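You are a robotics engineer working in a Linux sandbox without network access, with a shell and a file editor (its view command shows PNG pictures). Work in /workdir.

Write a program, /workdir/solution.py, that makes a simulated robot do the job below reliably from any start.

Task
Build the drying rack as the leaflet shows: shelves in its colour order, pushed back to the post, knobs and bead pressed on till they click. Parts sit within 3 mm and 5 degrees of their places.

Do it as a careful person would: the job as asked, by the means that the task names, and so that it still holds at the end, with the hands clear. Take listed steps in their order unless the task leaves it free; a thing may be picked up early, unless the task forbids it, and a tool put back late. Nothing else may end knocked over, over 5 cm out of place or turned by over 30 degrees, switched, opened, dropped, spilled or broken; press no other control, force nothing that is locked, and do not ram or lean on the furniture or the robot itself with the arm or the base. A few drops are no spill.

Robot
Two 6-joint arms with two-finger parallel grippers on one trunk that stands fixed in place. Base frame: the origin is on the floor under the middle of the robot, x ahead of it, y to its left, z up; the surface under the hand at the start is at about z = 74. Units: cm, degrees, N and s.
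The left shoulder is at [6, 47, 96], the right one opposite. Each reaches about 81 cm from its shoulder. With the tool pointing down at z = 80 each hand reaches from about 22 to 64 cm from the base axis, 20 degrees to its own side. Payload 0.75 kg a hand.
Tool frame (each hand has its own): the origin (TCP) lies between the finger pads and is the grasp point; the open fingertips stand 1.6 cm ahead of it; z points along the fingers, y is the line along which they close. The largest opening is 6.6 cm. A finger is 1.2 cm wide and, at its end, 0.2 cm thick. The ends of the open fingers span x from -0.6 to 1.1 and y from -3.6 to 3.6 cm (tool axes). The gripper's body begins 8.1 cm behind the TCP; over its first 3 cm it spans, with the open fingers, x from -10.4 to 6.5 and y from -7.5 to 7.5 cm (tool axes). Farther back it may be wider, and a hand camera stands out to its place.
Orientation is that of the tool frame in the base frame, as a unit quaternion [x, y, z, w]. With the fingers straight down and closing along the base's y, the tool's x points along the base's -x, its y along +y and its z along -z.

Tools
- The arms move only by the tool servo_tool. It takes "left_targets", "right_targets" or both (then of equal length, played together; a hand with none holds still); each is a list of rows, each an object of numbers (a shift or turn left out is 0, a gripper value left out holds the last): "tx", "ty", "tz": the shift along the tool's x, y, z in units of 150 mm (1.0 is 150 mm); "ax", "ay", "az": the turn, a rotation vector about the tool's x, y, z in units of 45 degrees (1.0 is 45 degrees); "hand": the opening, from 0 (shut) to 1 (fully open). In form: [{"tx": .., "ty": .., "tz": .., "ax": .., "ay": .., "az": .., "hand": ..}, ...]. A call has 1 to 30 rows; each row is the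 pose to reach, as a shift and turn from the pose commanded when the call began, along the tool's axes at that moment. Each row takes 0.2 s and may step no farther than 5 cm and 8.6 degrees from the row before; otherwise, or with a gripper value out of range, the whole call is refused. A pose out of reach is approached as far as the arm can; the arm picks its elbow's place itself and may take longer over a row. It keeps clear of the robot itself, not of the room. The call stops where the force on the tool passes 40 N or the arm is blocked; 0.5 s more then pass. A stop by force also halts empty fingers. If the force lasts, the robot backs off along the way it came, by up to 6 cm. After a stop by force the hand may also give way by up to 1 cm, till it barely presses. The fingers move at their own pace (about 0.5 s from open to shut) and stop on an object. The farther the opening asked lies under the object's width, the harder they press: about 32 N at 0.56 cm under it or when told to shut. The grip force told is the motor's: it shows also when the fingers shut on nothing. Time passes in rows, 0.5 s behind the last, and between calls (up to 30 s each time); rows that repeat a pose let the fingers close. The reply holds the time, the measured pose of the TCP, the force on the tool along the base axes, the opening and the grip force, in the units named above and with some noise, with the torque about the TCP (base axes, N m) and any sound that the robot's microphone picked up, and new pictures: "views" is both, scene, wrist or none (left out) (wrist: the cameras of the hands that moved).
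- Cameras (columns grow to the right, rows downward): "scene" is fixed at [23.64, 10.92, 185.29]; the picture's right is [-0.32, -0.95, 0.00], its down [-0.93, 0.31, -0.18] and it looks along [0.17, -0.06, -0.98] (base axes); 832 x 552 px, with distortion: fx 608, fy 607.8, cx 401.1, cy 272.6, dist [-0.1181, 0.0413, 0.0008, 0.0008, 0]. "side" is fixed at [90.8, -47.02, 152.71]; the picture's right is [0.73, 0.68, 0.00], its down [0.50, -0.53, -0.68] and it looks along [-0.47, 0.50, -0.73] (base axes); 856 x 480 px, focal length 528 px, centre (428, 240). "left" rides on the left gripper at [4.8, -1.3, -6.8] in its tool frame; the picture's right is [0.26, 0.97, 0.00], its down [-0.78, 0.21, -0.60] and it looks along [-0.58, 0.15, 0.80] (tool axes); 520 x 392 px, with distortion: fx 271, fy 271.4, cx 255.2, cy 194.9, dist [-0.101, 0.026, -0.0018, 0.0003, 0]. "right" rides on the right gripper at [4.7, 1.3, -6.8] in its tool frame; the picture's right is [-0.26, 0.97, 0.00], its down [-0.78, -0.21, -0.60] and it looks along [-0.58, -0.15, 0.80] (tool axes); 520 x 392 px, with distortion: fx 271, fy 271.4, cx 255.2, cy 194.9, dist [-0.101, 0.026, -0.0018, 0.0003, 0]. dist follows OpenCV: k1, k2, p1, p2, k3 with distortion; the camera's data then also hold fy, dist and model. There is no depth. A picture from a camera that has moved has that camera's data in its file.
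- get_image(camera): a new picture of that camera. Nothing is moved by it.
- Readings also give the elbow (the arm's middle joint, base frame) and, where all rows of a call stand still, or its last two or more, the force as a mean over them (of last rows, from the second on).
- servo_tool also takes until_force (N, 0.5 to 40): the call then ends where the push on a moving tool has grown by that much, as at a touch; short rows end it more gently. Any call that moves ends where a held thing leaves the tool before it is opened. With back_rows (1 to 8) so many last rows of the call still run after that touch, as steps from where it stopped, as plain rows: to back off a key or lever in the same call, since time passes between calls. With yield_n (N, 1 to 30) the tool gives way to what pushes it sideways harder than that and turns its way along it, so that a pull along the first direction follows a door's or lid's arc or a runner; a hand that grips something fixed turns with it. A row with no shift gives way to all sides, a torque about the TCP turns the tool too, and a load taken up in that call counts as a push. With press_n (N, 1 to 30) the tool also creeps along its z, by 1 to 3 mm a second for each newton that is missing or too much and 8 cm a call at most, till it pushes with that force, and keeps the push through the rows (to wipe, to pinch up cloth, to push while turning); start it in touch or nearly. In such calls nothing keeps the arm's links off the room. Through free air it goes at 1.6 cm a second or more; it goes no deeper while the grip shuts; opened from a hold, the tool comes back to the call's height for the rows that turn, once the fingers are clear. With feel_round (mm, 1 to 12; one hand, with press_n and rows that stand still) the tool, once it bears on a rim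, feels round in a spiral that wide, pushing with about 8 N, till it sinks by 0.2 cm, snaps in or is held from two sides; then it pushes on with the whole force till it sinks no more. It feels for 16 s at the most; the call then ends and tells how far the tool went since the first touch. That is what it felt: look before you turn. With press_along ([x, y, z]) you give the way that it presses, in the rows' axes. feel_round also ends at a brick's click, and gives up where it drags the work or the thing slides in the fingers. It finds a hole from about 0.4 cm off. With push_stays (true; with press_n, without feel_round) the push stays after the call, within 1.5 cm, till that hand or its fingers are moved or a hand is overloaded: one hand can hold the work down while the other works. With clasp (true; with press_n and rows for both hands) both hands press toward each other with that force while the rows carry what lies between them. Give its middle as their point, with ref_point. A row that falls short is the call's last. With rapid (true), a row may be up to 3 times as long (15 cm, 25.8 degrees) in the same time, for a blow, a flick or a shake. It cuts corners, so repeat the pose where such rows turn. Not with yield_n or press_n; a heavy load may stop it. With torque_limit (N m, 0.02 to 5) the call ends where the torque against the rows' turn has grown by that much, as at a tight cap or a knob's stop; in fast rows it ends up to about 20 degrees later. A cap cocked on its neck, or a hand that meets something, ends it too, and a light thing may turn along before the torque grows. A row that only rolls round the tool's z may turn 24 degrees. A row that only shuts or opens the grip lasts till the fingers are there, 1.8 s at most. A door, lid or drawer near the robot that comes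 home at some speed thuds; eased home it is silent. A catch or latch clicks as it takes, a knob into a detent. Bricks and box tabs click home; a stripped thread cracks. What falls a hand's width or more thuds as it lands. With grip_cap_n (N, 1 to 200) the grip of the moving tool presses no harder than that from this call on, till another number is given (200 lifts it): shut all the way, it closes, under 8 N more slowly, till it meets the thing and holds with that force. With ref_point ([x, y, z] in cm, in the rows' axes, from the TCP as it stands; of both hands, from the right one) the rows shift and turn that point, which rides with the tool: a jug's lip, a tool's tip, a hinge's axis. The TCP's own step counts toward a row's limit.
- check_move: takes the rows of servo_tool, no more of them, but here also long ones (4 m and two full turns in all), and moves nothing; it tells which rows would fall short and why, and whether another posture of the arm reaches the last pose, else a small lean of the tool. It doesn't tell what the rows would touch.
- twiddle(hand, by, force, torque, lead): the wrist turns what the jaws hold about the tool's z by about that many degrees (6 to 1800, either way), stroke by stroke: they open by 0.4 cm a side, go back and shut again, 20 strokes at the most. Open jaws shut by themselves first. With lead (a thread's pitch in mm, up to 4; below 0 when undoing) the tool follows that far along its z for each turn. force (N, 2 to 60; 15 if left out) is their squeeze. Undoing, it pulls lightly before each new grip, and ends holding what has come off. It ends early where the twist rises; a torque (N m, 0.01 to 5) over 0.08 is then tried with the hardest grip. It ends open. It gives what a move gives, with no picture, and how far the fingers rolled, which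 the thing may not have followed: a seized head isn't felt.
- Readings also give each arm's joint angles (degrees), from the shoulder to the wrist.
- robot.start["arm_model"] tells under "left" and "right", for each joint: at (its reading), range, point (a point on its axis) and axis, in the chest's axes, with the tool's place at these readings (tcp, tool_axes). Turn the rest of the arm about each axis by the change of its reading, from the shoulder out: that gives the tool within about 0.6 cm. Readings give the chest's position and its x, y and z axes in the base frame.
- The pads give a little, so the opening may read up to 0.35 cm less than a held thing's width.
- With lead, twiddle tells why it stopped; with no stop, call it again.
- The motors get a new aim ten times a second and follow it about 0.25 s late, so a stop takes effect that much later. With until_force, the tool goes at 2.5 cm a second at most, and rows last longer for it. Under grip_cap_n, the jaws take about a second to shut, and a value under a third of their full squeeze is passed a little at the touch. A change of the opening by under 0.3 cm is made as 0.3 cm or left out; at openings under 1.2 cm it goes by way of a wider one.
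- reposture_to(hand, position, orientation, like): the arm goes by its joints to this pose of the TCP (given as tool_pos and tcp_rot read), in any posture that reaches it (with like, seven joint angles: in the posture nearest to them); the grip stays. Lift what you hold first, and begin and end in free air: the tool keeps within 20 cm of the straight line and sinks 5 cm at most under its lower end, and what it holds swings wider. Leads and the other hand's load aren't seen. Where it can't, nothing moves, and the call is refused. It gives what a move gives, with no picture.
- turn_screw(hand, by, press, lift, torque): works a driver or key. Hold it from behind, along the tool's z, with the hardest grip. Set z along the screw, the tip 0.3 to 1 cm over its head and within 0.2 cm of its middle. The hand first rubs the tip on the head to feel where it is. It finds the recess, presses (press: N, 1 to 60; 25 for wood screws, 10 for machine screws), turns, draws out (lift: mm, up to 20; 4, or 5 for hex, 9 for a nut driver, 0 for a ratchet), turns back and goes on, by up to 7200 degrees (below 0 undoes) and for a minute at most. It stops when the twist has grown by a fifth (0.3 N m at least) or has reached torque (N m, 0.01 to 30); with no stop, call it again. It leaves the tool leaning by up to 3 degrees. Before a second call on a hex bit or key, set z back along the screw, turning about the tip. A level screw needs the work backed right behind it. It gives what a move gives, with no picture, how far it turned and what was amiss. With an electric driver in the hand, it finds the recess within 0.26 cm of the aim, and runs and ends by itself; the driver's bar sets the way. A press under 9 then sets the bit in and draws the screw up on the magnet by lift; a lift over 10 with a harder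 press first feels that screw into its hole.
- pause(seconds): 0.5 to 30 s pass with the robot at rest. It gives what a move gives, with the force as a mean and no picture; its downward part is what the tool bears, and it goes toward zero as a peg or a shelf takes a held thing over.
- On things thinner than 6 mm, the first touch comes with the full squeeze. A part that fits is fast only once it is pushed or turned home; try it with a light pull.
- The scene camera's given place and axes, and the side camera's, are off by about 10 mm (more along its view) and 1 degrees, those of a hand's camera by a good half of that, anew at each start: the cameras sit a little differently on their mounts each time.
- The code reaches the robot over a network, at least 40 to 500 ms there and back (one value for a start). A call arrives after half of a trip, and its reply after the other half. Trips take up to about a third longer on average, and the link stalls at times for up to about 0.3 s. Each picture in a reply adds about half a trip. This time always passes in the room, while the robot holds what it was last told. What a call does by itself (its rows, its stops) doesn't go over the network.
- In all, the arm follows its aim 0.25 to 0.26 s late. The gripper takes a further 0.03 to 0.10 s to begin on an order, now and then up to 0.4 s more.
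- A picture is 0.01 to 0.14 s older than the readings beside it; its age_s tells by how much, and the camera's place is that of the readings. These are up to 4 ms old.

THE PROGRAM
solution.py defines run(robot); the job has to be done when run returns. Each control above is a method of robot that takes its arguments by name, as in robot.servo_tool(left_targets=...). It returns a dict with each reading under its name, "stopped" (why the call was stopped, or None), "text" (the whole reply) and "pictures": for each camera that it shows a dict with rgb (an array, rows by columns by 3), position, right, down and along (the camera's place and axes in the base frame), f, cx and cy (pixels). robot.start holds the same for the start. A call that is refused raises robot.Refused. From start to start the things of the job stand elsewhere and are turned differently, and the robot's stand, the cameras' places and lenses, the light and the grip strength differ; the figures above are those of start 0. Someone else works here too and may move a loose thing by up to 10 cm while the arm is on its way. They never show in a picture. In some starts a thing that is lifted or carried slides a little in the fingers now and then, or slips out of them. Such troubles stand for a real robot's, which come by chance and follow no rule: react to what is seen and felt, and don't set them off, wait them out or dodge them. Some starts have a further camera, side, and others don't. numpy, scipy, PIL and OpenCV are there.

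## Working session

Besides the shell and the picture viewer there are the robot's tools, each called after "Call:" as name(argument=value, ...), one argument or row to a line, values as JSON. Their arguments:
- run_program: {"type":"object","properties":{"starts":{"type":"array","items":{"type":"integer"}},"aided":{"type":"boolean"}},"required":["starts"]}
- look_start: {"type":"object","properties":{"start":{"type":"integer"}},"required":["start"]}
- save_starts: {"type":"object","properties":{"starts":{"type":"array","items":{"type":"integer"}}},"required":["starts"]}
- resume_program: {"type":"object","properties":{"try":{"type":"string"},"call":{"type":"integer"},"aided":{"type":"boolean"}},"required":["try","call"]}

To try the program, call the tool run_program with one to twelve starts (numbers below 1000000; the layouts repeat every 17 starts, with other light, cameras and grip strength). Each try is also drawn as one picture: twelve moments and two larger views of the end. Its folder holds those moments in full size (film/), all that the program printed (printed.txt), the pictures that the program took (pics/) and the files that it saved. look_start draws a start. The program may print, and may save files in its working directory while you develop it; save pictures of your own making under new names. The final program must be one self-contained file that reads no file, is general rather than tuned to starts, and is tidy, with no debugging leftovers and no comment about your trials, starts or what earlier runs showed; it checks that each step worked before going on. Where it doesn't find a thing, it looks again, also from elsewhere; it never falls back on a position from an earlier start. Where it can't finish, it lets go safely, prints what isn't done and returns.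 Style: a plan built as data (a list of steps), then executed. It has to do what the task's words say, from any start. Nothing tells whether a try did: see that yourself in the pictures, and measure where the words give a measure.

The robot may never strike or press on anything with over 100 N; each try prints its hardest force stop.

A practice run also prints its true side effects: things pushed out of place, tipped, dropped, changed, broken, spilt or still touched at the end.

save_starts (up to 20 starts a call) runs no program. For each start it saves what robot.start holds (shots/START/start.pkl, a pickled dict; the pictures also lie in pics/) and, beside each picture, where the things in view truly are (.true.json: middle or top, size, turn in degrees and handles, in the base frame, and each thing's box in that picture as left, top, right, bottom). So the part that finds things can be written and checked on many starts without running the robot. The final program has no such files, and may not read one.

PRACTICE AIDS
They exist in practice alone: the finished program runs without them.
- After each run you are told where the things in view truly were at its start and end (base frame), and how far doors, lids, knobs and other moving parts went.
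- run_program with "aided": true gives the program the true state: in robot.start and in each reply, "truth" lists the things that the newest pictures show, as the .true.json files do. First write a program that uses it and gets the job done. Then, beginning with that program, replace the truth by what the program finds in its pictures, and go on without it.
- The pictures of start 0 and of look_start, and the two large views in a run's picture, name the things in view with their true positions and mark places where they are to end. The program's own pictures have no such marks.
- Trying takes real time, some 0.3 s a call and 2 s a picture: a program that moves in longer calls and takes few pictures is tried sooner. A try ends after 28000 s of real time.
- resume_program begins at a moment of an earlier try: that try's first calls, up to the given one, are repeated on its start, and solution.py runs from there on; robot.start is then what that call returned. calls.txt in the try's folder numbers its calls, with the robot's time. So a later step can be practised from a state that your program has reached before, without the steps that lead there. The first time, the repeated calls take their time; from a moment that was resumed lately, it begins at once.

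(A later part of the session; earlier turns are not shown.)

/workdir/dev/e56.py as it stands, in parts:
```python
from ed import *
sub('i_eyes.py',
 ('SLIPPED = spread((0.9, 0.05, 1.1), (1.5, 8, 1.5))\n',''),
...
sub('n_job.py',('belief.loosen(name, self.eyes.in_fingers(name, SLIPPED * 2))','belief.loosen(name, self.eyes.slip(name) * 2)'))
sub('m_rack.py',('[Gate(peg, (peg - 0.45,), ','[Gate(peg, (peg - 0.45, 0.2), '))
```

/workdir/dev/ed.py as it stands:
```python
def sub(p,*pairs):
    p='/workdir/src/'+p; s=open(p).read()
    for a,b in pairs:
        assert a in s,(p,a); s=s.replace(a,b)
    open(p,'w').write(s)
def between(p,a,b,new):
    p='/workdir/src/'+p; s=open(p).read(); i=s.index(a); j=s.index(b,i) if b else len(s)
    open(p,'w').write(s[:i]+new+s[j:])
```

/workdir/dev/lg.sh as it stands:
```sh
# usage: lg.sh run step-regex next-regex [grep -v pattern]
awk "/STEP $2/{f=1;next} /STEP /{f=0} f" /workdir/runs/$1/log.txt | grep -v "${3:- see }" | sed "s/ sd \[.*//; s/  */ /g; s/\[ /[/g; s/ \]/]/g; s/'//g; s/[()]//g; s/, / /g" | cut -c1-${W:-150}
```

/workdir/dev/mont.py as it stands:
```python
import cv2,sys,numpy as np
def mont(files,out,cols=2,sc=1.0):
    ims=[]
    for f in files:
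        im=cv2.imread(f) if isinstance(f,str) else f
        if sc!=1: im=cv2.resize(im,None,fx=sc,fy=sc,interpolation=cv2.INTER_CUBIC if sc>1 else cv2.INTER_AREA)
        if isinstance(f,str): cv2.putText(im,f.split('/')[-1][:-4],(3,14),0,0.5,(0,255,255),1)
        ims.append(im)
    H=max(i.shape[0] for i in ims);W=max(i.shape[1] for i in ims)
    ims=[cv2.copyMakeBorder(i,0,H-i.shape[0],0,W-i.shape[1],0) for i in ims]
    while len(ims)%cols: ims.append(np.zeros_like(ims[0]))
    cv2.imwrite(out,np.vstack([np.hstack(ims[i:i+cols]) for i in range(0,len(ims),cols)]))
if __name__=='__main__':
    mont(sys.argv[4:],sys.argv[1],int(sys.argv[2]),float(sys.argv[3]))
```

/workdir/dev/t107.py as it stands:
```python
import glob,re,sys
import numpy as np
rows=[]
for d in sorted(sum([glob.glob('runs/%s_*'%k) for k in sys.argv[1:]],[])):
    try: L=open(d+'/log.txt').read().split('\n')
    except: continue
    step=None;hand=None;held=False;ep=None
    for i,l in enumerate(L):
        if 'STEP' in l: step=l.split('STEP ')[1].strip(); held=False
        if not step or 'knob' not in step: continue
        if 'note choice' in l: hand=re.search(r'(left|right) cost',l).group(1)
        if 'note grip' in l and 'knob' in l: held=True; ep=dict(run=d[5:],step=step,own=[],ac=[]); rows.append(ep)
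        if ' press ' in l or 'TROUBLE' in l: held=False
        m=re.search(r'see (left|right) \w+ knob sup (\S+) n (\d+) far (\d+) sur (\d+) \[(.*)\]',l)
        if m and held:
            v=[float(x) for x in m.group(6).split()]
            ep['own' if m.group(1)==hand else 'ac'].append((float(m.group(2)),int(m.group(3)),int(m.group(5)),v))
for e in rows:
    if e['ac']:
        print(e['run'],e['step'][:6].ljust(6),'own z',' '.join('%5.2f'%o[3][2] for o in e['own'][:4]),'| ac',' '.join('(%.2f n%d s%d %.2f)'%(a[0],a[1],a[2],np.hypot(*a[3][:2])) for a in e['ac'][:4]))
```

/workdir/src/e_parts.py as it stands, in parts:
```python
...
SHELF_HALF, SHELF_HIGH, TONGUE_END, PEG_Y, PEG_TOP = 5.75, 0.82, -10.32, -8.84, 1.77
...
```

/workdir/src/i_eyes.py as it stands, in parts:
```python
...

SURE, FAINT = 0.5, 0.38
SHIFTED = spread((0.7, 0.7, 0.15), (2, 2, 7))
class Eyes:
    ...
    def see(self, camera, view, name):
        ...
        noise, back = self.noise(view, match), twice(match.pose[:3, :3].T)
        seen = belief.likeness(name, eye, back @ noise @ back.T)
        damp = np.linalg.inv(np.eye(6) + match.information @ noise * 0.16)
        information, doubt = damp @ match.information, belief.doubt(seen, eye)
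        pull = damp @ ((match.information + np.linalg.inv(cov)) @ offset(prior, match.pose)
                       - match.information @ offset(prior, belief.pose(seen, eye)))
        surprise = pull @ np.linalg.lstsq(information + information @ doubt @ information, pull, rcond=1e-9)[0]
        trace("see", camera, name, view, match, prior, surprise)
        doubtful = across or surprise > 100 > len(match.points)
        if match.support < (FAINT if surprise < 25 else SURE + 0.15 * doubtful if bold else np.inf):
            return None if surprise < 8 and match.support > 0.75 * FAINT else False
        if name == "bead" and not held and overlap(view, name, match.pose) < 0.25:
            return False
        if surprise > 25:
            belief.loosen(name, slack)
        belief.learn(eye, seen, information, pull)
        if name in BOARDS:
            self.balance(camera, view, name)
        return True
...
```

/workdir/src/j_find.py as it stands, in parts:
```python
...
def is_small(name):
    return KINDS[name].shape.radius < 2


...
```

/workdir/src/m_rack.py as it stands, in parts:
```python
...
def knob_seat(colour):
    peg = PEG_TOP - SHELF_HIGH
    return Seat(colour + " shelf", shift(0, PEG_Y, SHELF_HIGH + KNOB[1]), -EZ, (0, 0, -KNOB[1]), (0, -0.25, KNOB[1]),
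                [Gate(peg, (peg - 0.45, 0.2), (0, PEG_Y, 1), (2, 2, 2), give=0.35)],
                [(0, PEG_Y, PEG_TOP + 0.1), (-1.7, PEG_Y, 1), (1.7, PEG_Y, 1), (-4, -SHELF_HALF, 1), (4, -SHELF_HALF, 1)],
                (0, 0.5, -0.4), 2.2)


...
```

```bash
cd /workdir; python dev/t106.py 058 | cut -c10-130; sed 's/knob/bead/g; s/\\w+ bead sup/bead sup/' dev/t107.py > dev/t108.py; python dev/t108.py 055 058 | cut -c10-150
```

```text
157 blue k l  2 short  0.89 lat -0.20  0.33 lean -1.00 wig 2 peck     sunk []
157 blue k l  2 short  0.22 lat -0.01  0.01 lean -0.02 wig 0 later    sunk [0.31, 1.61, 1.65]
157 green  r  4 short  0.86 lat  0.02  0.38 lean -0.91 wig 2 peck     sunk []
157 green  r  4 short  0.10 lat -0.10  0.01 lean -1.06 wig 2 CLICK4   sunk [0.07, 0.07, 0.2]
157 yellow l  7 short  0.96 lat  0.04  0.43 lean -0.87 wig 1 peck     sunk []
157 yellow l  7 short  0.16 lat -0.02 -0.03 lean -0.39 wig 1 later    sunk [0.04, 0.67, 0.91]
157 red kn r  4 short  0.43 lat -0.03 -0.02 lean -0.01 wig 0 CLICK12  sunk [0.41, 1.92, 1.96]
160 blue k l  2 short  0.13 lat -0.02  0.01 lean  0.01 wig 1 CLICK8   sunk [0.46, 0.73, 0.99]
160 green  r  2 short  0.82 lat  0.22  0.32 lean -0.75 wig 2 peck     sunk []
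160 green  r  2 short -0.06 lat -0.01 -0.04 lean -0.20 wig 0 CLICK8   sunk [0.14, 0.57, 0.75]
160 yellow l  2 short  0.03 lat  0.01 -0.07 lean -0.27 wig 1 later    sunk [0.26, 0.44, 0.45]
160 red kn r  2 short  0.06 lat  0.03  0.00 lean  0.05 wig 0 CLICK10  sunk [0.35, 1.37, 1.56]
161 blue k l  7 short  0.96 lat  0.06  0.31 lean -0.82 wig 1 peck     sunk []
161 blue k l  7 short  1.01 lat -0.09  0.18 lean -0.85 wig 1 peck     sunk []
161 blue k l  7 short  0.93 lat -0.02  0.23 lean -0.89 wig 1 peck     sunk []
161 blue k l  7 short  0.19 lat  0.00  0.01 lean  0.05 wig 0 CLICK8   sunk [0.15, 0.88, 1.07]
161 green  r  4 short  0.04 lat  0.00 -0.05 lean -0.22 wig 1 CLICK10  sunk [0.21, 0.62, 0.75]
161 yellow l  7 short  0.17 lat -0.01 -0.03 lean -0.11 wig 0 CLICK10  sunk [0.32, 0.67, 0.87]
161 red kn r  5 short  0.15 lat  0.03  0.01 lean  0.03 wig 0 later    sunk [0.14, 1.39, 1.43]
162 blue k l  2 short  0.92 lat -0.22  0.46 lean -0.95 wig 2 peck     sunk []
162 blue k l  2 short  0.24 lat  0.03  0.00 lean -0.00 wig 0 CLICK8   sunk [0.31, 0.98, 1.3]
162 green  r  2 short  0.22 lat -0.00  0.02 lean  0.07 wig 0 CLICK10  sunk [0.33, 0.96, 1.14]
162 yellow l  9 short  0.42 lat  0.02  0.05 lean  0.01 wig 0 CLICK12  sunk [0.32, 1.08, 1.24]
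162 red kn r  2 short  0.24 lat -0.01  0.01 lean  0.04 wig 0 later    sunk [0.35, 1.59, 1.63]
163 blue k l  2 short -0.05 lat -0.02 -0.01 lean -0.45 wig 1 CLICK8   sunk [0.06, 0.18, 0.34]
163 green  l 11 short  0.18 lat  0.06 -0.02 lean  0.00 wig 0 CLICK6   sunk [0.34, 0.76, 0.95]
163 yellow l  2 short  0.20 lat -0.03 -0.05 lean  0.09 wig 1 CLICK10  sunk [0.06, 0.93, 1.23]
163 red kn r  0 short  0.30 lat -0.02  0.04 lean  0.01 wig 0 later    sunk [-0.0, 1.6, 1.62]
164 blue k l  2 short  0.26 lat -0.00 -0.02 lean  0.05 wig 0 CLICK8   sunk [0.17, 0.94, 1.18]
164 green  r  4 short -0.30 lat  0.01 -0.16 lean -0.50 wig 0 CLICK10  sunk [0.07, 0.25, 0.45]
164 yellow l  8 short  0.87 lat -0.07  0.30 lean -0.89 wig 2 peck     sunk []
164 yellow l  8 short  0.16 lat -0.02  0.01 lean  0.05 wig 0 CLICK14  sunk [0.29, 1.19, 1.23]
164 red kn r  7 short  0.04 lat -0.02  0.06 lean -0.07 wig 0 later    sunk [0.27, 1.55, 1.57]
166 blue k l  2 short  0.05 lat -0.01  0.04 lean -0.12 wig 1 CLICK8   sunk [0.22, 0.73, 0.86]
166 green  r  2 short  0.03 lat  0.04 -0.02 lean -0.06 wig 0 CLICK8   sunk [0.11, 0.68, 0.91]
166 yellow l  2 short  0.44 lat  0.01  0.07 lean -0.08 wig 0 fell     sunk [0.34, 0.99, 1.33]
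168 blue k l  4 short  0.10 lat -0.01 -0.02 lean  0.08 wig 0 later    sunk [0.27, 1.32, 1.36]
168 green  r  4 short  0.11 lat  0.02 -0.03 lean -0.12 wig 0 CLICK6   sunk [0.12, 0.5, 0.74]
168 yellow l  3 short  0.34 lat -0.03 -0.03 lean  0.06 wig 0 CLICK10  sunk [0.24, 0.96, 1.17]
168 red kn r  2 short  0.07 lat -0.01  0.02 lean  0.07 wig 0 CLICK8   sunk [0.25, 1.28, 1.56]
169 blue k l  7 short  0.15 lat -0.04 -0.06 lean -0.18 wig 1 CLICK6   sunk [0.21, 0.56, 0.76]
169 green  r  4 short  0.44 lat  0.06  0.10 lean -0.62 wig 0 fell     sunk [0.11, 0.25, 0.28]
169 yellow l  2 short  0.34 lat -0.01 -0.04 lean  0.03 wig 0 CLICK12  sunk [0.31, 1.11, 1.29]
169 red kn r  0 short  0.08 lat  0.06  0.02 lean -0.01 wig 0 later    sunk [0.24, 1.2, 1.24]
170 blue k l  9 short  1.01 lat  0.05  0.17 lean -0.84 wig 1 peck     sunk []
170 blue k l  9 short  0.15 lat -0.02  0.02 lean -0.23 wig 1 CLICK8   sunk [0.27, 0.54, 0.65]
170 green  r  6 short  0.16 lat  0.01  0.03 lean  0.03 wig 0 CLICK8   sunk [0.25, 0.98, 1.15]
170 yellow l  4 short  0.03 lat  0.02 -0.06 lean  0.08 wig 0 CLICK14  sunk [0.33, 0.93, 1.19]
170 red kn r  3 short  0.14 lat  0.02 -0.04 lean -0.17 wig 0 later    sunk [0.29, 1.17, 1.3]
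171 blue k l  2 short  0.85 lat  0.03  0.42 lean -0.87 wig 2 peck     sunk []
171 blue k l  2 short  0.89 lat -0.15  0.21 lean -0.80 wig 1 peck     sunk []
171 blue k l  2 short  0.88 lat  0.01  0.17 lean -0.99 wig 1 peck     sunk []
171 blue k l  2 short  0.05 lat  0.01 -0.01 lean -0.09 wig 1 CLICK10  sunk [0.41, 1.26, 1.42]
171 green  r  4 short  0.85 lat  0.04  0.22 lean -0.54 wig 1 peck     sunk []
171 green  r  4 short  0.10 lat -0.03 -0.04 lean  0.05 wig 1 CLICK10  sunk [0.28, 0.75, 0.9]
171 yellow l  5 short  0.16 lat  0.01 -0.03 lean -0.01 wig 0 later    sunk [0.29, 0.96, 0.98]
171 red kn r  5 short  0.06 lat  0.01  0.02 lean -0.25 wig 0 later    sunk [0.31, 1.23, 1.3]
145 bead   own z -0.08 -0.04  0.06  0.05 | ac (0.72 n47 s1 0.11) (0.63 n47 s1 0.01)
146 bead   own z -0.03 -0.01  0.07  0.01 | ac (0.65 n53 s5 0.06) (0.74 n51 s5 0.01)
147 bead   own z -0.04 -0.03 -0.02  0.07 | ac (0.75 n46 s2 0.05) (0.72 n45 s1 0.03)
148 bead   own z -0.05 -0.05  0.01 -0.01 | ac (0.74 n49 s2 0.06) (0.76 n49 s1 0.01)
149 bead   own z  0.05  0.01  0.06  0.07 | ac (0.61 n49 s11 0.07) (0.75 n47 s1 0.01)
153 bead   own z -0.16 -0.12 -0.11 -0.15 | ac (0.75 n51 s1 0.02) (0.80 n50 s2 0.05)
154 bead   own z  0.01 -0.02  0.02  0.02 | ac (0.69 n47 s2 0.03) (0.70 n45 s50 0.04)
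155 bead   own z  0.08  0.03  0.00 -0.08 | ac (0.72 n49 s3 0.04) (0.73 n49 s1 0.03) (0.70 n50 s1 0.01)
156 bead   own z  0.03  0.01  0.21 -0.08 | ac (0.66 n49 s8 0.01) (0.69 n51 s2 0.04)
158 bead   own z  0.05 -0.10  0.02 -0.09 | ac (0.75 n54 s5 0.09) (0.79 n50 s2 0.04)
159 bead   own z -0.05 -0.03 -0.04 -0.06 | ac (0.73 n41 s4 0.05) (0.67 n39 s1 0.01)
167 bead   own z -0.07 -0.05  0.02 -0.02 | ac (0.72 n48 s2 0.08) (0.69 n49 s1 0.01)
157 bead   own z -0.03 -0.07 -0.01  0.00 | ac (0.72 n48 s3 0.03) (0.77 n45 s4 0.06)
160 bead   own z -0.07 -0.07 -0.06 -0.02 | ac (0.72 n49 s2 0.09) (0.77 n50 s2 0.04) (0.78 n49 s2 0.04)
161 bead   own z  0.03  0.01  0.13  0.00 | ac (0.72 n50 s2 0.09) (0.78 n53 s3 0.04)
162 bead   own z -0.04 -0.02  0.01 -0.00 | ac (0.70 n51 s2 0.13) (0.66 n49 s1 0.01)
163 bead   own z  0.07  0.03 -0.03 -0.01 | ac (0.75 n47 s1 0.04) (0.75 n47 s4 0.03) (0.74 n45 s2 0.04)
164 bead   own z -0.02 -0.08 -0.13 -0.08 | ac (0.73 n52 s5 0.07) (0.66 n50 s3 0.02)
166 bead   own z  0.03 -0.02 -0.02 -0.01 | ac (0.75 n50 s2 0.05) (0.74 n50 s1 0.03)
168 bead   own z -0.11 -0.08 -0.04 -0.05 | ac (0.78 n52 s2 0.08) (0.72 n50 s1 0.01) (0.71 n48 s2 0.02) (0.71 n50 s0 0.01)
169 bead   own z  0.09  0.11  0.05  0.03 | ac (0.75 n52 s3 0.03) (0.79 n52 s1 0.01)
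170 bead   own z  0.03 -0.05  0.06  0.04 | ac (0.74 n53 s3 0.05) (0.78 n51 s3 0.06)
171 bead   own z -0.04 -0.01 -0.03  0.05 | ac (0.70 n50 s2 0.02) (0.75 n52 s1 0.02)
```

```bash
cd /workdir/dev; cat > e57.py <<'E'
from ed import *
sub('i_eyes.py',("SURE, FAINT = 0.5, 0.38","CLEAR, SURE, FAINT = 0.66, 0.5, 0.38"),
("""        doubtful = across or surprise > 100 > len(match.points)
        if match.support < (FAINT if surprise < 25 else SURE + 0.15 * doubtful if bold else np.inf):
""","""        if across and is_small(name) and match.support < CLEAR:
            return None
        doubtful = across or surprise > 100 > len(match.points)
        if match.support < (FAINT if surprise < 25 else np.inf if not bold else CLEAR if doubtful else SURE):
"""))
sub('m_rack.py',("(peg - 0.45, 0.2), (0, PEG_Y, 1)","(peg - 0.45, 0.08), (0, PEG_Y, 1)"))
E
python e57.py; cd ..; grep -n "CLEAR" src/*.py | head; for r in 163 169; do W=170 bash dev/lg.sh 058_start$r "bead" XXX | grep -B14 -A8 TROUBLE | head -40; echo; done; W=170 bash dev/lg.sh 058_start168 "green knob" XXX | grep -B10 -A8 TROUBLE | head -30
```

```text
src/i_eyes.py:3:CLEAR, SURE, FAINT = 0.66, 0.5, 0.38
src/i_eyes.py:113:        if across and is_small(name) and match.support < CLEAR:
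src/i_eyes.py:116:        if match.support < (FAINT if surprise < 25 else np.inf if not bold else CLEAR if doubtful else SURE):
 300 488.5 note choice bead right cost 0.6 grip 6 stops 2
 302 493.8 see right bead sup 0.81 n 87 far 11 sur 3 [0.15 -0.1 -0.12 -0.74 0.18 0.09]
 305 498.8 miss take [-0.08 -0.17 0.04]
 307 501.1 note grip bead 2.66 for 2.20 force 32.7
 309 504.0 TROUBLE the bead is not between the fingers as it should be
 314 513.9 see scene base sup 0.59 n 487 far 99 sur 0 [0.04 0.02 0.03 -0.02 -0.03 -0.03]
 314 513.9 see scene left board sup 0.79 n 341 far 110 sur 9 [0.11 0.15 -0.35 -0.06 -0.56 0.14]
 314 513.9 see scene right board sup 0.85 n 358 far 114 sur 2 [0.02 0.05 -0.01 0.12 -0.33 -0.1]
 314 513.9 see scene blue shelf sup 0.80 n 596 far 109 sur 5 [-0.02 0.11 0.09 -0.07 0.06 -0.09]
 314 513.9 see scene green shelf sup 0.76 n 542 far 117 sur 1 [0.03 0.02 0.06 -0.03 -0.17 0.04]
 314 513.9 see scene yellow shelf sup 0.82 n 566 far 111 sur 4 [-0.02 0.12 0.06 0.01 0.1 -0.16]
 314 513.9 see scene red shelf sup 0.81 n 557 far 112 sur 1 [0.02 0.02 0.05 0.05 0.01 -0.07]
 317 518.0 spot scene bead [0.97 0.0 0.0] [51. -20.4 75.7] 

 250 379.1 note choice bead right cost 0.6 grip 6 stops 2
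 252 384.5 see right bead sup 0.85 n 75 far 12 sur 1 [0.03 0.01 -0.12 -0.41 0.1 0.09]
 257 390.9 miss take [0.11 0. 0.12]
 259 393.0 note grip bead 2.65 for 2.20 force 29.5
 261 396.0 TROUBLE the bead is not between the fingers as it should be
 266 405.4 see scene base sup 0.59 n 517 far 117 sur 2 [0.01 -0.06 0.08 -0.06 -0.34 -0.23]
 266 405.4 see scene left board sup 0.89 n 306 far 130 sur 2 [0.04 0.06 -0.16 0.02 -0.47 -0.07]
 266 405.4 see scene right board sup 0.85 n 312 far 130 sur 4 [0.03 0.09 -0.05 -0.1 0.02 -0.25]
 266 405.4 see scene blue shelf sup 0.87 n 516 far 129 sur 1 [-0.02 0.04 0.04 0.05 -0.07 -0.04]
 266 405.4 see scene green shelf sup 0.90 n 572 far 133 sur 0 [0.04 0.03 0.07 -0.08 -0.09 -0.05]
 266 405.4 see scene yellow shelf sup 0.85 n 512 far 133 sur 0 [-0.04 0.04 0.09 -0. 0.16 -0.05]
 266 405.4 see scene red shelf sup 0.89 n 512 far 128 sur 1 [0.02 0.06 0.01 -0.01 0.14 -0.02]
 269 409.3 spot scene bead [0.95 0.0 0.0] [49.6 -20. 75.7] 

 535 965.0 see right right board sup 0.87 n 268 far 18 sur 2 [0.03 -0.07 0. 0.44 0.32 0.76]
 535 965.0 note fits [0.9 0.81 0.84 0.76 0.85 0.85 0.78 0.68 0.67 0.65 0.66 0.66 0.69 0.68 0.64 0.67 0.65 0.69 0.67]
 535 965.0 hole green knob 1.07 slant 0.99
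 535 965.0 see right green knob sup 0.85 n 60 far 16 sur 1 [0.02 -0.06 0.21 -0.64 -0.81 -0.55]
 535 965.0 note lie 0 lead 0.25 slant 0.99
 535 965.0 note choice green knob right cost 0.3 grip 2 stops 2
 537 972.6 see right green knob sup 0.93 n 77 far 13 sur 4 [-0.04 -0.09 0.31 -1.86 -0. 0.89]
 543 982.4 miss take [0.02 0.09 -0.02]
 544 983.8 note grip green knob 0.00 for 2.10 force 19.8
 546 987.5 TROUBLE the green knob is not between the fingers as it should be
 551 998.2 see scene base sup 0.57 n 437 far 101 sur 2 [0.05 -0.02 -0. -0.25 -0.25 -0.01]
 551 998.2 see scene left board sup 0.80 n 208 far 120 sur 1 [0.05 -0.04 0.01 0.15 0.09 -0.14]
 551 998.2 see scene right board sup 0.82 n 256 far 106 sur 22 [0.1 -0.15 -0.13 -0.08 -0.09 0.39]
 551 998.2 see scene yellow shelf sup 0.85 n 397 far 127 sur 0 [0.02 -0. 0.06 -0.16 0.06 0.03]
 551 998.2 see scene red shelf sup 0.90 n 535 far 106 sur 5 [0.11 -0.09 0.04 0.07 0.06 0.17]
 554 1003.0 spot scene green knob [0.81 0.1 -0.03] [34.2 -7.6 74.9] 
 556 1007.9 see right right board sup 0.64 n 222 far 19 sur 16 [0.08 -0.02 -0.01 0.34 0.51 0.58]
 556 1007.9 note fits [0.86 0.8 0.78 0.78 0.87 0.86 0.8 0.69 0.74 0.74 0.65 0.66 0.67 0.65 0.7 0.68 0.67 0.66 0.69]
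```

```bash
cd /workdir; grep -n "def " src/k_hands.py; sed -n '/def pinch/,/def withdraw/p' src/k_hands.py
```

```text
28:    def swing(self, T):
33:def backed(T, cm):
37:def about_pads(angle):
42:def lifted(T):
46:def pecks(radius):
51:def pokes(way, opening):
65:    def __init__(self, robot):
72:    def things(self):
75:    def boxes(self, name, origin=None):
78:    def held(self, hand):
81:    def arm(self, hand):
85:    def space(self, hand, opening, touch=(), without=(), more=(), alone=False):
92:    def go(self, hand, q, opening=None):
101:        def plan():
113:    def travel(self, hand, goal, opening=None):
116:    def rest(self, hand, where=REST):
119:    def resting(self, hand):
122:    def sweep(self, hand, poses, opening):
127:    def make_way(self, hand, poses):
132:    def viewpoints(self, hand, points, far, way=None, avoid=(), screens=(), shun=()):
170:    def watch(self, hand, *wishes):
181:    def rate(space, tools, wary=False):
199:    def options(self, name, path, hands=tuple(SIDE), more=(), without=()):
214:    def ground(self, points):
220:    def spots(self, name):
239:    def choose(self, name, path, hands=tuple(SIDE), more=()):
245:        def best(i, j):
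260:    def pinch(self, hold):
264:        def goal():
294:    def take(self, hold):
305:    def spare(name):
308:    def centre_in_fingers(self, name, planned):
317:    def lift(self, hold):
327:    def set_down(self, hold, place):
331:        def goal(high):
334:        def lower(high, aside):
358:    def move_away(self, name):
373:    def suit(self, hold, path, more=()):
381:    def put_aside(self, hold):
396:    def touch(self, name, point, way, hands=tuple(SIDE), more=(), depth=0.0):
401:        def lines(shorts):
427:    def draw_back(self, hand, way):
432:    def let_go(self, hold, parent=None):
439:    def withdraw(self, hold):
454:    def __init__(self, name, how="is not where it was"):
    def pinch(self, hold):
        """Bring the fingers to a thing, by sight, and shut them on it."""
        name, hand, arms, width = hold.name, hold.hand, self.arms, hold.grip.width

        def goal():
            return self.belief.pose(name) @ hold.take @ hold.grip.tool

        self.make_way(hand, [goal(), backed(goal(), HOVER)])
        for _ in range(3):
            before = goal()
            self.travel(hand, backed(before, HOVER * 0.8), OPEN)
            if not self.eyes.look(hand, name):
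                raise Missing(name)
            if gap(before, goal())[0] < 1.2 and gap(before, goal())[1] < 10 * DEG:
                break
        arms.line(hand, backed(goal(), 3.0), 0.9, min(OPEN, width + self.spare(name)))
        arms.line(hand, backed(goal(), 1.7), 0.7, point=FINGERTIP)
        arms.settle(hand, backed(goal(), 1.6), FINGERTIP, goal()[:3, 2], 0.1)
        arms.line(hand, goal(), 0.6, free=False, point=FINGERTIP)
        trace("miss", "take", arms.miss(hand, goal(), FINGERTIP))
        if 0.35 < norm(arms.miss(hand, goal(), FINGERTIP)) < 0.8:
            arms.line(hand, goal(), 0.3, free=False, point=FINGERTIP)
        if norm(arms.miss(hand, goal(), FINGERTIP)) > 0.45:
            arms.line(hand, backed(goal(), HOVER * 0.8), free=False)
            self.belief.loosen(name, SHIFTED / 4)
            raise Trouble("the fingers did not get down to the " + name)
        arms.settle(hand, goal(), FINGERTIP, goal()[:3, 2], 0.12, 1)
        found = arms.grip(hand, 0)
        trace("note", "grip %s %.2f for %.2f, force %s" % (name, found, width, arms.reply[hand + "_gripper_force"]))
        if not width - 0.6 < found < width + 0.3:
            arms.grip(hand, width + self.spare(name))
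            arms.line(hand, backed(arms.tool(hand), HOVER * 0.8))
            raise Missing(name, "is not between the fingers as it should be")

    def take(self, hold):
        """Pinch a thing; from now on it rides with the hand."""
        name, self.latest = hold.name, hold
        self.pinch(hold)
        self.holds[name] = hold
        hold.origin = None if self.belief.parent[name] else self.belief.pose(name)
        self.belief.attach(name, hold.hand)
        self.belief.loosen(name, self.eyes.in_fingers(name, spread((0.03, 0.1, 0.03), (1.0, 0.7, 1.0))))
        self.centre_in_fingers(name, inv(hold.take @ hold.grip.tool))

    @staticmethod
    def spare(name):
        return 0.55 if name == "base" else SPARE

    def centre_in_fingers(self, name, planned):
        """Shut fingers have the thing midway between them, with its faces along theirs."""
        belief = self.belief
        now = belief.local[name]
        rows = lever(FINGERTIP - now[:3, 3])
        d = rows @ offset(now, planned)
        information = np.diag([0, 1 / 0.03 ** 2, 0, 1 / (0.8 * DEG) ** 2, 0, 1 / (0.8 * DEG) ** 2])
        belief.learn(belief.parent[name], name, rows.T @ information @ rows, rows.T @ information @ d)

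    def lift(self, hold):
        """Raise a thing clear of where it lay, and see how it sits in the fingers."""
        height = self.belief.pose(hold.name)[2, 3] + LIFT
        for _ in range(3):
            rise = height - self.belief.pose(hold.name)[2, 3]
            if rise < 0.6:
                break
            self.arms.line(hold.hand, moved(self.arms.tool(hold.hand), EZ * rise), 0.8, free=False)
            self.eyes.look(hold.hand, hold.name)

    def set_down(self, hold, place):
        """Put a held thing down on the table or a board, or into its socket."""
        hand = hold.hand

        def goal(high):
            return moved(place @ hold.put @ inv(self.belief.local[hold.name]), EZ * high)

        def lower(high, aside):
            self.arms.line(hand, moved(goal(high), [*aside, 0]), 0.3, free=False)
            return self.eyes.look(hand, hold.name) and self.arms.tool(hand)[2, 3] < goal(high + 0.4)[2, 3]

        self.make_way(hand, [goal(0), goal(LIFT)])
        self.travel(hand, goal(LIFT))
        socket = SOCKETS.get(hold.name, 0.0) * (place[2, 2] > 0.9)
        for aside in np.r_[pecks(0.15), pecks(0.3)]:
            self.eyes.look(hand, hold.name)
            self.arms.line(hand, moved(goal(socket + 0.8), [*aside, 0]), 0.8)
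            if not socket:
                self.arms.line(hand, goal(-0.15), 0.3, free=False)
            if not socket or (lower(socket - 0.7, aside) and lower(0.1, aside)):
                break
            self.arms.line(hand, goal(LIFT), 0.8, free=False)
        else:
            raise Trouble("the %s does not go into its holder" % hold.name)
        self.let_go(hold)
        self.belief.loosen(hold.name, spread(0.3, 5))
        self.belief.assume(None, hold.name, place @ hold.put, FLAT)
        self.arms.grip(hand, OPEN)
        if not self.eyes.look(hand, hold.name):
            raise Missing(hold.name)

    def move_away(self, name):
        """Lay a thing on a free spot near by."""
        T = self.belief.pose(name)
        taking = self.options(name, lifted(T))
        ways = [(taking[key][0] + cost + gap(T, spot)[0] / 10, key, put, spot) for spot in self.spots(name)
                for key, (cost, put) in self.options(name, lifted(spot)).items() if key in taking]
        if not ways:
            raise Missing(name, "cannot be moved out of the way")
        _, (hand, number), put, spot = min(ways, key=lambda way: way[0])
        take = taking[hand, number][1]
        hold = Hold(name, hand, KINDS[name].grips[number], take, put @ inv(take))
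        self.take(hold)
        self.lift(hold)
        self.set_down(hold, spot)

    def suit(self, hold, path, more=()):
        """Turn a held thing, as it truly sits in the fingers, the best way for a path; False if no way will do."""
        turns = np.array(KINDS[hold.name].turns)
        space = self.space(hold.hand, hold.grip.width + SPARE, more=more, alone=True)
        costs = self.rate(space, np.array(path) @ (turns @ inv(self.belief.local[hold.name]))[:, None], hold.name == "post")
        hold.put = turns[costs.argmin()]
        return np.isfinite(costs.min())

    def put_aside(self, hold):
        """Put a held thing back where it was or into its holder, or else where there is room for it."""
        name = hold.name
        home = self.belief.pose(HOLDERS[name][0]) @ HOLDERS[name][1] if name in HOLDERS else None
        for place in (hold.origin, home, *self.spots(name)):
            if place is not None and self.suit(hold, lifted(place)):
                return self.set_down(hold, place)
        self.rest(hold.hand)
        poses = moved(self.arms.tool(hold.hand), -np.outer(np.arange(0, 30, 0.3), EZ))
        postures, good = line_postures(hold.hand, poses)
        clear = np.logical_and.accumulate(good & (self.space(hold.hand, hold.grip.width).room(postures) > 0))
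        self.arms.line(hold.hand, poses[max(clear.sum() - 1, 0)], 0.8, free=False)
        self.let_go(hold)
        raise Missing(name, "was put down as it hung")

    def touch(self, name, point, way, hands=tuple(SIDE), more=(), depth=0.0):
        """Bring the fingertips along a way to a point of a thing, and so far on; tell the hand and its foremost point."""
        opening = STRADDLE.get(name, 0.0)
        tools, tips = pokes(way, opening)

        def lines(shorts):
            return np.stack([moved(tools, apply(self.belief.pose(name), point) - way * d) for d in shorts], 1)

        riders = [other for other in self.things() if self.belief.rides(other, name)]
        costs = {hand: self.rate(self.space(hand, opening, riders, more=more, alone=True), lines([2.5, 0]))
                 + 0.05 * joint_way(self.arms.posture(hand), postures_for(hand, lines([0])[:, 0])[0])
                 + np.interp(tools[:, :3, 2] @ way, (0, 0.4, 1), (6, 1.2, 0)) for hand in hands if not self.held(hand)}
        hand = min(costs, key=lambda key: costs[key].min(), default=None)
        if not hand or not np.isfinite(costs[hand].min()):
            raise Trouble("no hand can push the " + name)
        best = costs[hand].argmin()
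        start = lines([2.5])[best, 0]
        if len(hands) > 1:
            self.make_way(hand, [start, backed(start, HOVER)])
        self.travel(hand, backed(start, 1.5), OPEN)
        if not self.eyes.look(hand, name):
            raise Missing(name)
        self.arms.grip(hand, opening)
        start, near, end = lines([2.0, 0.7, -depth])[best]
        self.arms.line(hand, start, 0.8)
        self.arms.line(hand, near, 0.6, point=tips[best])
        self.arms.settle(hand, near, tips[best], way, 0.15, 1)
        self.arms.line(hand, end, 0.25, free=False, point=tips[best])
        trace("miss", "poke", self.arms.miss(hand, end, tips[best]))
        return hand, tips[best]

    def draw_back(self, hand, way):
        """Take the fingers away from what they have pushed along a way, and open them."""
        self.arms.line(hand, backed(moved(self.arms.tool(hand), -way * 2.2), 2.0), 0.8, free=False)
        self.arms.grip(hand, OPEN)

    def let_go(self, hold, parent=None):
        """Leave a held thing where it is."""
        del self.holds[hold.name]
        self.belief.attach(hold.name, parent)
        self.belief.loosen(hold.name, spread(0.08, 1.0))
        self.withdraw(hold)

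    def withdraw(self, hold):
```

```bash
cd /workdir; for r in 163 169; do W=170 bash dev/lg.sh 058_start$r "bead" XXX | grep -E "bead|TROUBLE|miss|!" | head -22; echo; done; W=170 bash dev/lg.sh 058_start168 "green knob" XXX | grep -E "knob|TROUBLE|miss|!" | head -20; sed -n '/^def bead/,/^def /p' src/e_parts.py; grep -n -i "bead" src/e_parts.py; grep -i -E "moved|someone" runs/058_start16[389]/*.txt | head
```

```text
 300 488.5 note choice bead right cost 0.6 grip 6 stops 2
 302 493.8 see right bead sup 0.81 n 87 far 11 sur 3 [0.15 -0.1 -0.12 -0.74 0.18 0.09]
 305 498.8 miss take [-0.08 -0.17 0.04]
 307 501.1 note grip bead 2.66 for 2.20 force 32.7
 309 504.0 TROUBLE the bead is not between the fingers as it should be
 317 518.0 spot scene bead [0.97 0.0 0.0] [51. -20.4 75.7] 
 319 523.4 hole bead 1.00 slant 0.08
 319 523.4 see right bead sup 0.87 n 63 far 14 sur 0 [-0. 0. -0. -0.18 0.15 0.05]
 321 526.6 hole bead 0.96 slant 0.77
 321 526.6 see right bead sup 0.83 n 67 far 16 sur 1 [-0.05 -0.01 -0.05 -0.54 0.72 0.26]
 321 526.6 note choice bead right cost 0.6 grip 6 stops 2
 323 530.0 see right bead sup 0.87 n 83 far 12 sur 2 [-0.01 0.1 -0.02 0.4 -0.28 1.52]
 327 536.3 miss take [0.03 -0.05 0.07]
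 328 537.4 note grip bead 2.06 for 2.20 force 33.2
 330 539.4 see right bead sup 0.82 n 68 far 7 sur 8 [-0. -0.08 0.07 2.65 -0.58 -0.2]
 333 545.5 see right bead sup 0.87 n 67 far 7 sur 1 [0.01 -0.02 0.03 0.69 -0.16 -0.01]
 334 545.5 see left bead sup 0.75 n 47 far 20 sur 1 [0.02 -0.03 0.05 0.01 -0.06 -0.35]
 336 549.2 see right bead sup 0.90 n 68 far 7 sur 2 [0. -0.01 -0.03 0.87 -0.24 0.22]
 337 549.2 see left bead sup 0.75 n 47 far 19 sur 4 [0.03 0.01 0.03 -0.01 -0.04 -0.31]
 339 552.7 see right bead sup 0.93 n 68 far 7 sur 1 [0. -0.01 -0.01 0.93 -0.22 0.04]
 340 552.7 see left bead sup 0.74 n 45 far 20 sur 2 [0.03 -0.02 0.04 -0.01 -0.02 -0.36]
 346 565.0 miss poke [0.01 -0. -0.13]

 250 379.1 note choice bead right cost 0.6 grip 6 stops 2
 252 384.5 see right bead sup 0.85 n 75 far 12 sur 1 [0.03 0.01 -0.12 -0.41 0.1 0.09]
 257 390.9 miss take [0.11 0. 0.12]
 259 393.0 note grip bead 2.65 for 2.20 force 29.5
 261 396.0 TROUBLE the bead is not between the fingers as it should be
 269 409.3 spot scene bead [0.95 0.0 0.0] [49.6 -20. 75.7] 
 271 414.7 hole bead 1.00 slant 0.08
 271 414.7 see right bead sup 0.90 n 62 far 15 sur 0 [-0.02 0.01 -0.02 0.11 -0.08 -0.11]
 273 417.8 hole bead 0.98 slant 0.69
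 273 417.8 see right bead sup 0.86 n 67 far 16 sur 2 [-0.09 0.08 -0.09 0. 0.64 0.16]
 273 417.8 note choice bead right cost 0.7 grip 6 stops 2
 275 421.4 see right bead sup 0.89 n 75 far 12 sur 1 [0.07 0.12 0.01 -0.03 -0.02 0.23]
 278 425.6 miss take [0.03 0.03 0.02]
 279 427.0 note grip bead 2.08 for 2.20 force 28.8
 281 428.9 see right bead sup 0.85 n 65 far 8 sur 5 [0.01 -0.01 0.09 2.14 -0.5 -0.16]
 284 435.2 see right bead sup 0.87 n 64 far 8 sur 1 [-0.01 -0.02 0.11 0.5 -0.15 0.23]
 285 435.2 see left bead sup 0.75 n 52 far 21 sur 3 [0.03 -0.01 0.03 -0.39 0.26 -0.73]
 287 438.3 see right bead sup 0.92 n 65 far 8 sur 1 [-0. -0.01 0.05 0.72 -0.23 0.34]
 288 438.3 see left bead sup 0.79 n 52 far 20 sur 1 [0.01 0. 0.03 -0.25 0.13 -0.65]
 294 448.7 miss poke [0.03 -0.01 -0.08]
 294 448.7 note peck bead 1.0 [0. 0.08] mouth [-0. -0.01 0.]
 296 451.1 see right bead sup 0.88 n 66 far 8 sur 0 [-0. -0.01 0.03 0.41 -0.12 0.15]

 535 965.0 hole green knob 1.07 slant 0.99
 535 965.0 see right green knob sup 0.85 n 60 far 16 sur 1 [0.02 -0.06 0.21 -0.64 -0.81 -0.55]
 535 965.0 note choice green knob right cost 0.3 grip 2 stops 2
 537 972.6 see right green knob sup 0.93 n 77 far 13 sur 4 [-0.04 -0.09 0.31 -1.86 -0. 0.89]
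 543 982.4 miss take [0.02 0.09 -0.02]
 544 983.8 note grip green knob 0.00 for 2.10 force 19.8
 546 987.5 TROUBLE the green knob is not between the fingers as it should be
 554 1003.0 spot scene green knob [0.81 0.1 -0.03] [34.2 -7.6 74.9] 
 556 1007.9 hole green knob 1.09 slant 0.99
 556 1007.9 see right green knob sup 0.86 n 62 far 16 sur 1 [0.01 -0.06 0.15 -0.36 -0.13 -0.59]
 556 1007.9 note choice green knob right cost 0.4 grip 4 stops 2
 559 1017.4 see right green knob sup 0.82 n 78 far 12 sur 14 [-0.02 -0.19 0.49 -0.94 1.46 0.64]
 564 1025.8 miss take [0.05 -0.02 0.11]
 565 1027.1 note grip green knob 2.00 for 2.10 force 26.0
 567 1029.2 see right green knob sup 0.88 n 63 far 8 sur 11 [-0.02 0.03 0.16 2.06 0.99 0.12]
 571 1045.2 see right green knob sup 0.93 n 62 far 9 sur 30 [0.05 -0.1 0.29 -0.85 -0.27 0.01]
 572 1045.2 see left green knob sup 0.91 n 17 far 27 sur 0 [0.03 -0.05 0.01 -0.07 0.01 0.16]
 572 1045.2 note peck green knob 1.0 [0. 0.] mouth [0. 0.02 0.01]
 574 1049.8 see right green knob sup 0.93 n 61 far 9 sur 1 [-0.01 -0.02 0.09 -0.11 -0.59 -0.15]
 575 1049.8 see left green knob sup 0.79 n 15 far 27 sur 1 [0.02 0.02 0.01 -0.08 -0.01 0.07]
def bead_kind():
    """The bead's hole opens toward -z."""
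    r, h = BEAD
    return Kind(Shape([drum(r, -h, h, bevel=0.2)], rims=[((0, 0, -h), EZ, 0.5)]), Boxes.of((-r, r, -r, r, -h, h)),
                grips((0, -0.42, 0.1), EX, -EY, 2 * r, (-45, 0, 20, 30, 38, 45)), SPINS,
                [shift(z=r) @ LYING, shift(z=h), shift(z=h) @ UPSIDE_DOWN])


def board_kind(side):
16:BEAD = (1.1, 1.0)
139:def bead_kind():
140:    """The bead's hole opens toward -z."""
141:    r, h = BEAD
164:TINTS = {"blue": (-0.35, 0.44), "green": (-0.55, -0.5), "yellow": (0.2, -0.95), "red": (0.97, -0.08), "bead": (0.29, 0.56),
172:           "yoke": ("right board", shift(-2, 12.8, 2.03)), "bead": ("right board", frame((-11.5, 6.1, 1.7), EX, EZ))}
176:         "yoke": yoke_kind(), "rod": rod_kind(), "bead": bead_kind(),
```

```bash
cd /workdir; python dev/mont.py v/m.jpg 3 0.5 runs/058_start163/ov/302_right.jpg runs/058_start169/ov/252_right.jpg runs/058_start168/ov/537_right.jpg $(ls runs/058_start163/ov/3[12]*_right.jpg | head -1) $(ls runs/058_start169/ov/27*_right.jpg | head -1) runs/058_start168/ov/556_right.jpg; ls runs/058_start163
```

```text
calls.pkl
calls.txt
ck_000_survey.pkl
ck_009_leaflet.pkl
ck_010_base.pkl
ck_026_left_panel.pkl
ck_053_right_panel.pkl
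ck_094_post.pkl
ck_1006_end.pkl
ck_193_push.pkl
ck_207_yoke.pkl
ck_238_rod.pkl
ck_300_bead.pkl
ck_384_blue_shelf.pkl
ck_384_room.pkl
ck_421_blue_knob.pkl
ck_460_check1.pkl
ck_513_green_shelf.pkl
ck_567_green_knob.pkl
ck_682_check2.pkl
ck_730_yellow_shelf.pkl
ck_768_yellow_knob.pkl
ck_818_check3.pkl
ck_863_red_shelf.pkl
ck_904_red_knob.pkl
ck_969_check4.pkl
film
film.png
log.txt
ov
pics
printed.txt
solution.py
```

View /workdir/v/m.jpg

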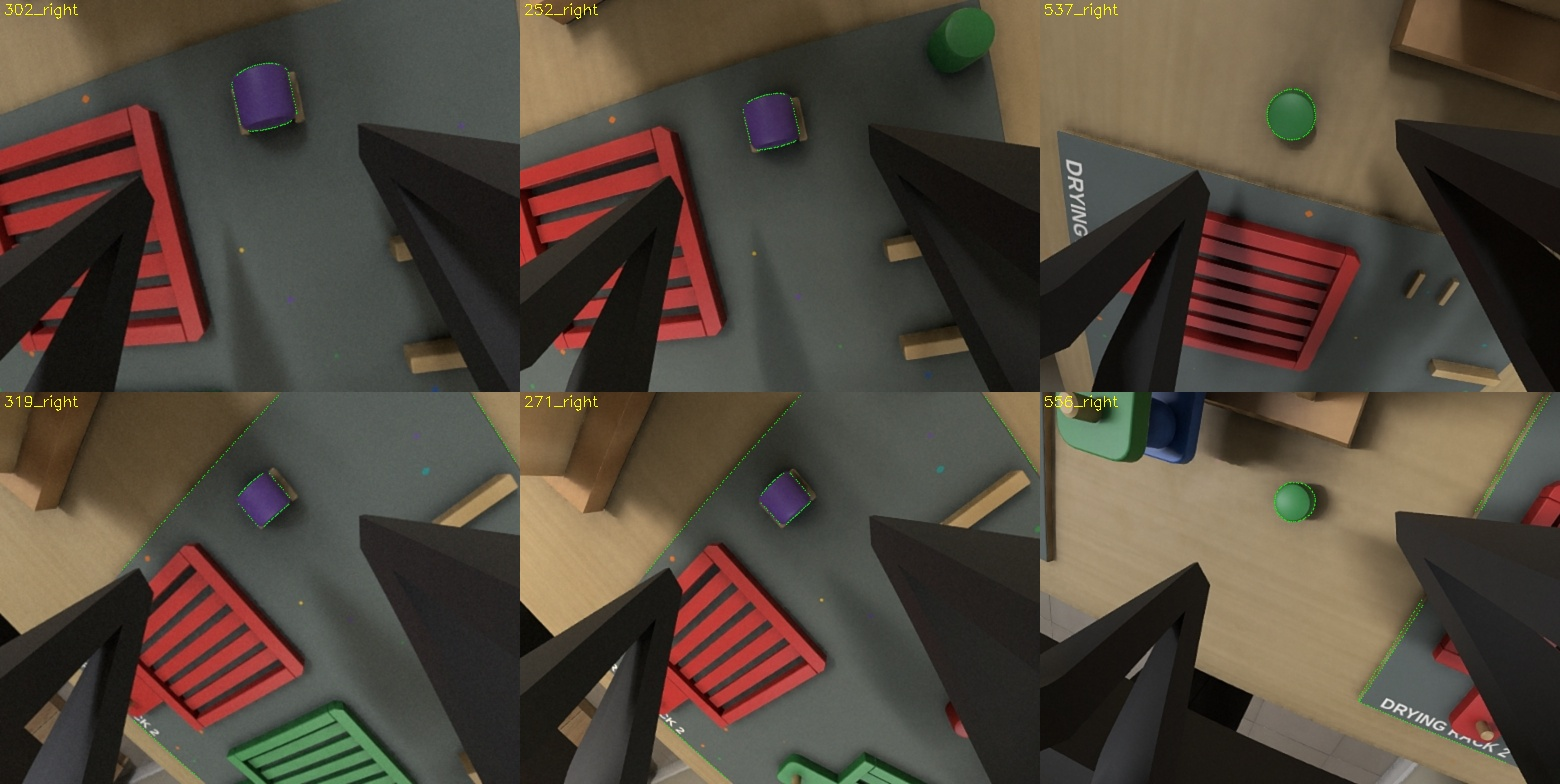

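```bash
cd /workdir; W=150 bash dev/lg.sh 058_start164 "bead" XXX | grep -E "see . *rod|see \w+ rod|TROUBLE|miss|!|seat|press" | tail -62 | cut -c1-120
```

```text
 347 465.8 see left rod sup 0.78 n 90 far 12 sur 1 [-0.04 0.18 0.23 0.11 0.02 -0.13]
 347 465.8 seat rod [-0.3 0.05 0.35 2.04 3.83 -0.29]
 349 467.4 see left rod sup 0.77 n 89 far 12 sur 1 [-0. -0.07 0.21 0.18 0.03 -0.17]
 353 473.8 miss poke [-0.01 -0.04 0.]
 356 476.9 see left rod sup 0.72 n 97 far 13 sur 2 [-0.05 0.18 0.2 -0.16 0.05 0.28]
 356 476.9 seat rod [-0.29 0.06 0.33 2.03 4.09 -0.56]
 358 478.4 see left rod sup 0.77 n 88 far 12 sur 3 [0.02 -0.08 0.25 0.08 -0.05 -0.35]
 362 485.0 miss poke [-0.09 -0.19 0.11]
 365 488.1 see left rod sup 0.72 n 99 far 12 sur 2 [-0.02 0.2 0.17 -0.26 -0.05 0.15]
 365 488.1 seat rod [-0.29 0.04 0.33 2.03 4.53 -0.67]
 365 488.1 TROUBLE the rod does not go home
 369 491.2 see left rod sup 0.79 n 88 far 12 sur 4 [0.02 -0.06 0.24 -0.04 -0.07 -0.16]
 373 497.2 miss poke [0.06 -0.02 0.06]
 376 500.3 see left rod sup 0.78 n 88 far 12 sur 1 [-0.04 0.18 0.2 -0.08 -0.06 -0.22]
 376 500.3 seat rod [-0.28 0.03 0.31 2.07 4.95 -0.6]
 378 502.2 see left rod sup 0.82 n 91 far 13 sur 3 [-0.05 -0.01 0.17 0.43 0.14 -0.06]
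 382 508.0 miss poke [0.01 0. 0.07]
 385 511.1 see left rod sup 0.80 n 96 far 13 sur 2 [-0.05 0.24 0.13 0.18 0.06 0.03]
 385 511.1 seat rod [-0.29 0.03 0.26 1.99 4.67 -0.62]
 387 512.7 see left rod sup 0.79 n 92 far 13 sur 2 [0.02 -0.07 0.17 0.18 0.02 -0.01]
 391 519.0 miss poke [0.03 -0.03 0.12]
 394 522.2 see left rod sup 0.80 n 99 far 13 sur 1 [-0.05 0.23 0.12 0.44 0.1 -0.]
 394 522.2 seat rod [-0.31 0.03 0.25 1.97 4.42 -0.61]
 396 523.7 see left rod sup 0.82 n 90 far 13 sur 1 [-0.01 -0.05 0.14 0.44 0.06 -0.14]
 400 530.5 miss poke [-0.09 -0.24 0.19]
 403 533.6 see left rod sup 0.79 n 103 far 13 sur 1 [-0.04 0.23 0.1 -0.06 0.07 0.2]
 403 533.6 seat rod [-0.3 0.03 0.24 1.96 4.34 -0.72]
 403 533.6 TROUBLE the rod does not go home
 407 536.7 see left rod sup 0.80 n 91 far 13 sur 2 [-0.01 -0.04 0.15 0.33 0.05 -0.1]
 411 542.6 miss poke [0.09 -0.07 0.11]
 414 545.8 see left rod sup 0.76 n 95 far 13 sur 3 [-0.03 0.24 0.05 0.04 -0.05 -0.16]
 414 545.8 seat rod [-0.29 0.02 0.23 1.95 4.32 -0.59]
 416 547.5 see left rod sup 0.81 n 91 far 13 sur 6 [-0.04 -0.05 0.11 0.16 0.06 -0.2]
 420 553.3 miss poke [0. -0.03 0.19]
 423 556.8 see left rod sup 0.77 n 96 far 13 sur 2 [-0.04 0.21 0.06 0.06 0.08 0.1]
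 423 556.8 seat rod [-0.27 0.03 0.22 1.86 4.33 -0.66]
 425 558.5 see left rod sup 0.84 n 92 far 13 sur 3 [0.01 -0.01 0.12 0.27 0.01 -0.04]
 429 564.5 miss poke [0.02 -0.05 0.08]
 432 567.6 see left rod sup 0.81 n 99 far 13 sur 1 [-0.04 0.22 0.06 -0.2 -0.01 0.05]
 432 567.6 seat rod [-0.28 0.02 0.21 1.86 4.45 -0.74]
 434 569.2 see left rod sup 0.78 n 91 far 13 sur 1 [-0.01 -0.05 0.08 0.23 0.02 -0.11]
 438 575.8 miss poke [-0.16 -0.22 0.18]
 441 578.9 see left rod sup 0.80 n 102 far 13 sur 1 [-0.04 0.22 0.06 -0.06 0.03 0.12]
 441 578.9 seat rod [-0.27 0.02 0.21 1.86 4.42 -0.8]
 442 578.9 see left rod sup 0.80 n 102 far 13 sur 0 [0.01 -0.05 0.11 0.01 0.02 0.05]
 442 578.9 seat rod [-0.27 0.01 0.2 1.85 4.47 -0.85]
 444 580.7 see left rod sup 0.82 n 91 far 13 sur 1 [-0. -0.02 0.11 0.16 -0.02 -0.17]
 448 586.5 miss poke [-0.02 -0.03 0.08]
 451 589.6 see left rod sup 0.76 n 94 far 13 sur 3 [-0.04 0.21 0.05 0.33 0.09 -0.05]
 451 589.6 seat rod [-0.27 0.01 0.19 1.82 4.26 -0.75]
 453 591.3 see left rod sup 0.75 n 89 far 13 sur 2 [-0.01 -0.01 0.05 0.27 -0.01 -0.27]
 458 598.0 miss poke [-0.07 0.02 0.02]
 461 601.1 see left rod sup 0.83 n 98 far 13 sur 2 [-0.04 0.2 0.05 -0.42 -0.01 0.11]
 461 601.1 seat rod [-0.25 0.01 0.18 1.79 4.48 -0.85]
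 463 602.7 see left rod sup 0.82 n 91 far 13 sur 1 [0.02 -0.05 0.08 0.2 -0.02 -0.18]
 467 609.1 miss poke [-0.02 -0.05 0.03]
 470 612.2 see left rod sup 0.80 n 100 far 13 sur 1 [-0.04 0.21 0.03 0.03 -0. -0.04]
 470 612.2 seat rod [-0.25 0.01 0.17 1.75 4.41 -0.79]
 472 613.9 see left rod sup 0.80 n 92 far 13 sur 1 [-0.01 -0.01 0.05 -0.01 0. -0.07]
 476 620.3 miss poke [-0.06 -0.23 0.02]
 479 624.0 see left rod sup 0.78 n 101 far 13 sur 1 [-0.03 0.2 0.08 -0.23 -0.01 0.08]
 479 624.0 seat rod [-0.26 0.01 0.16 1.73 4.66 -0.91]
```

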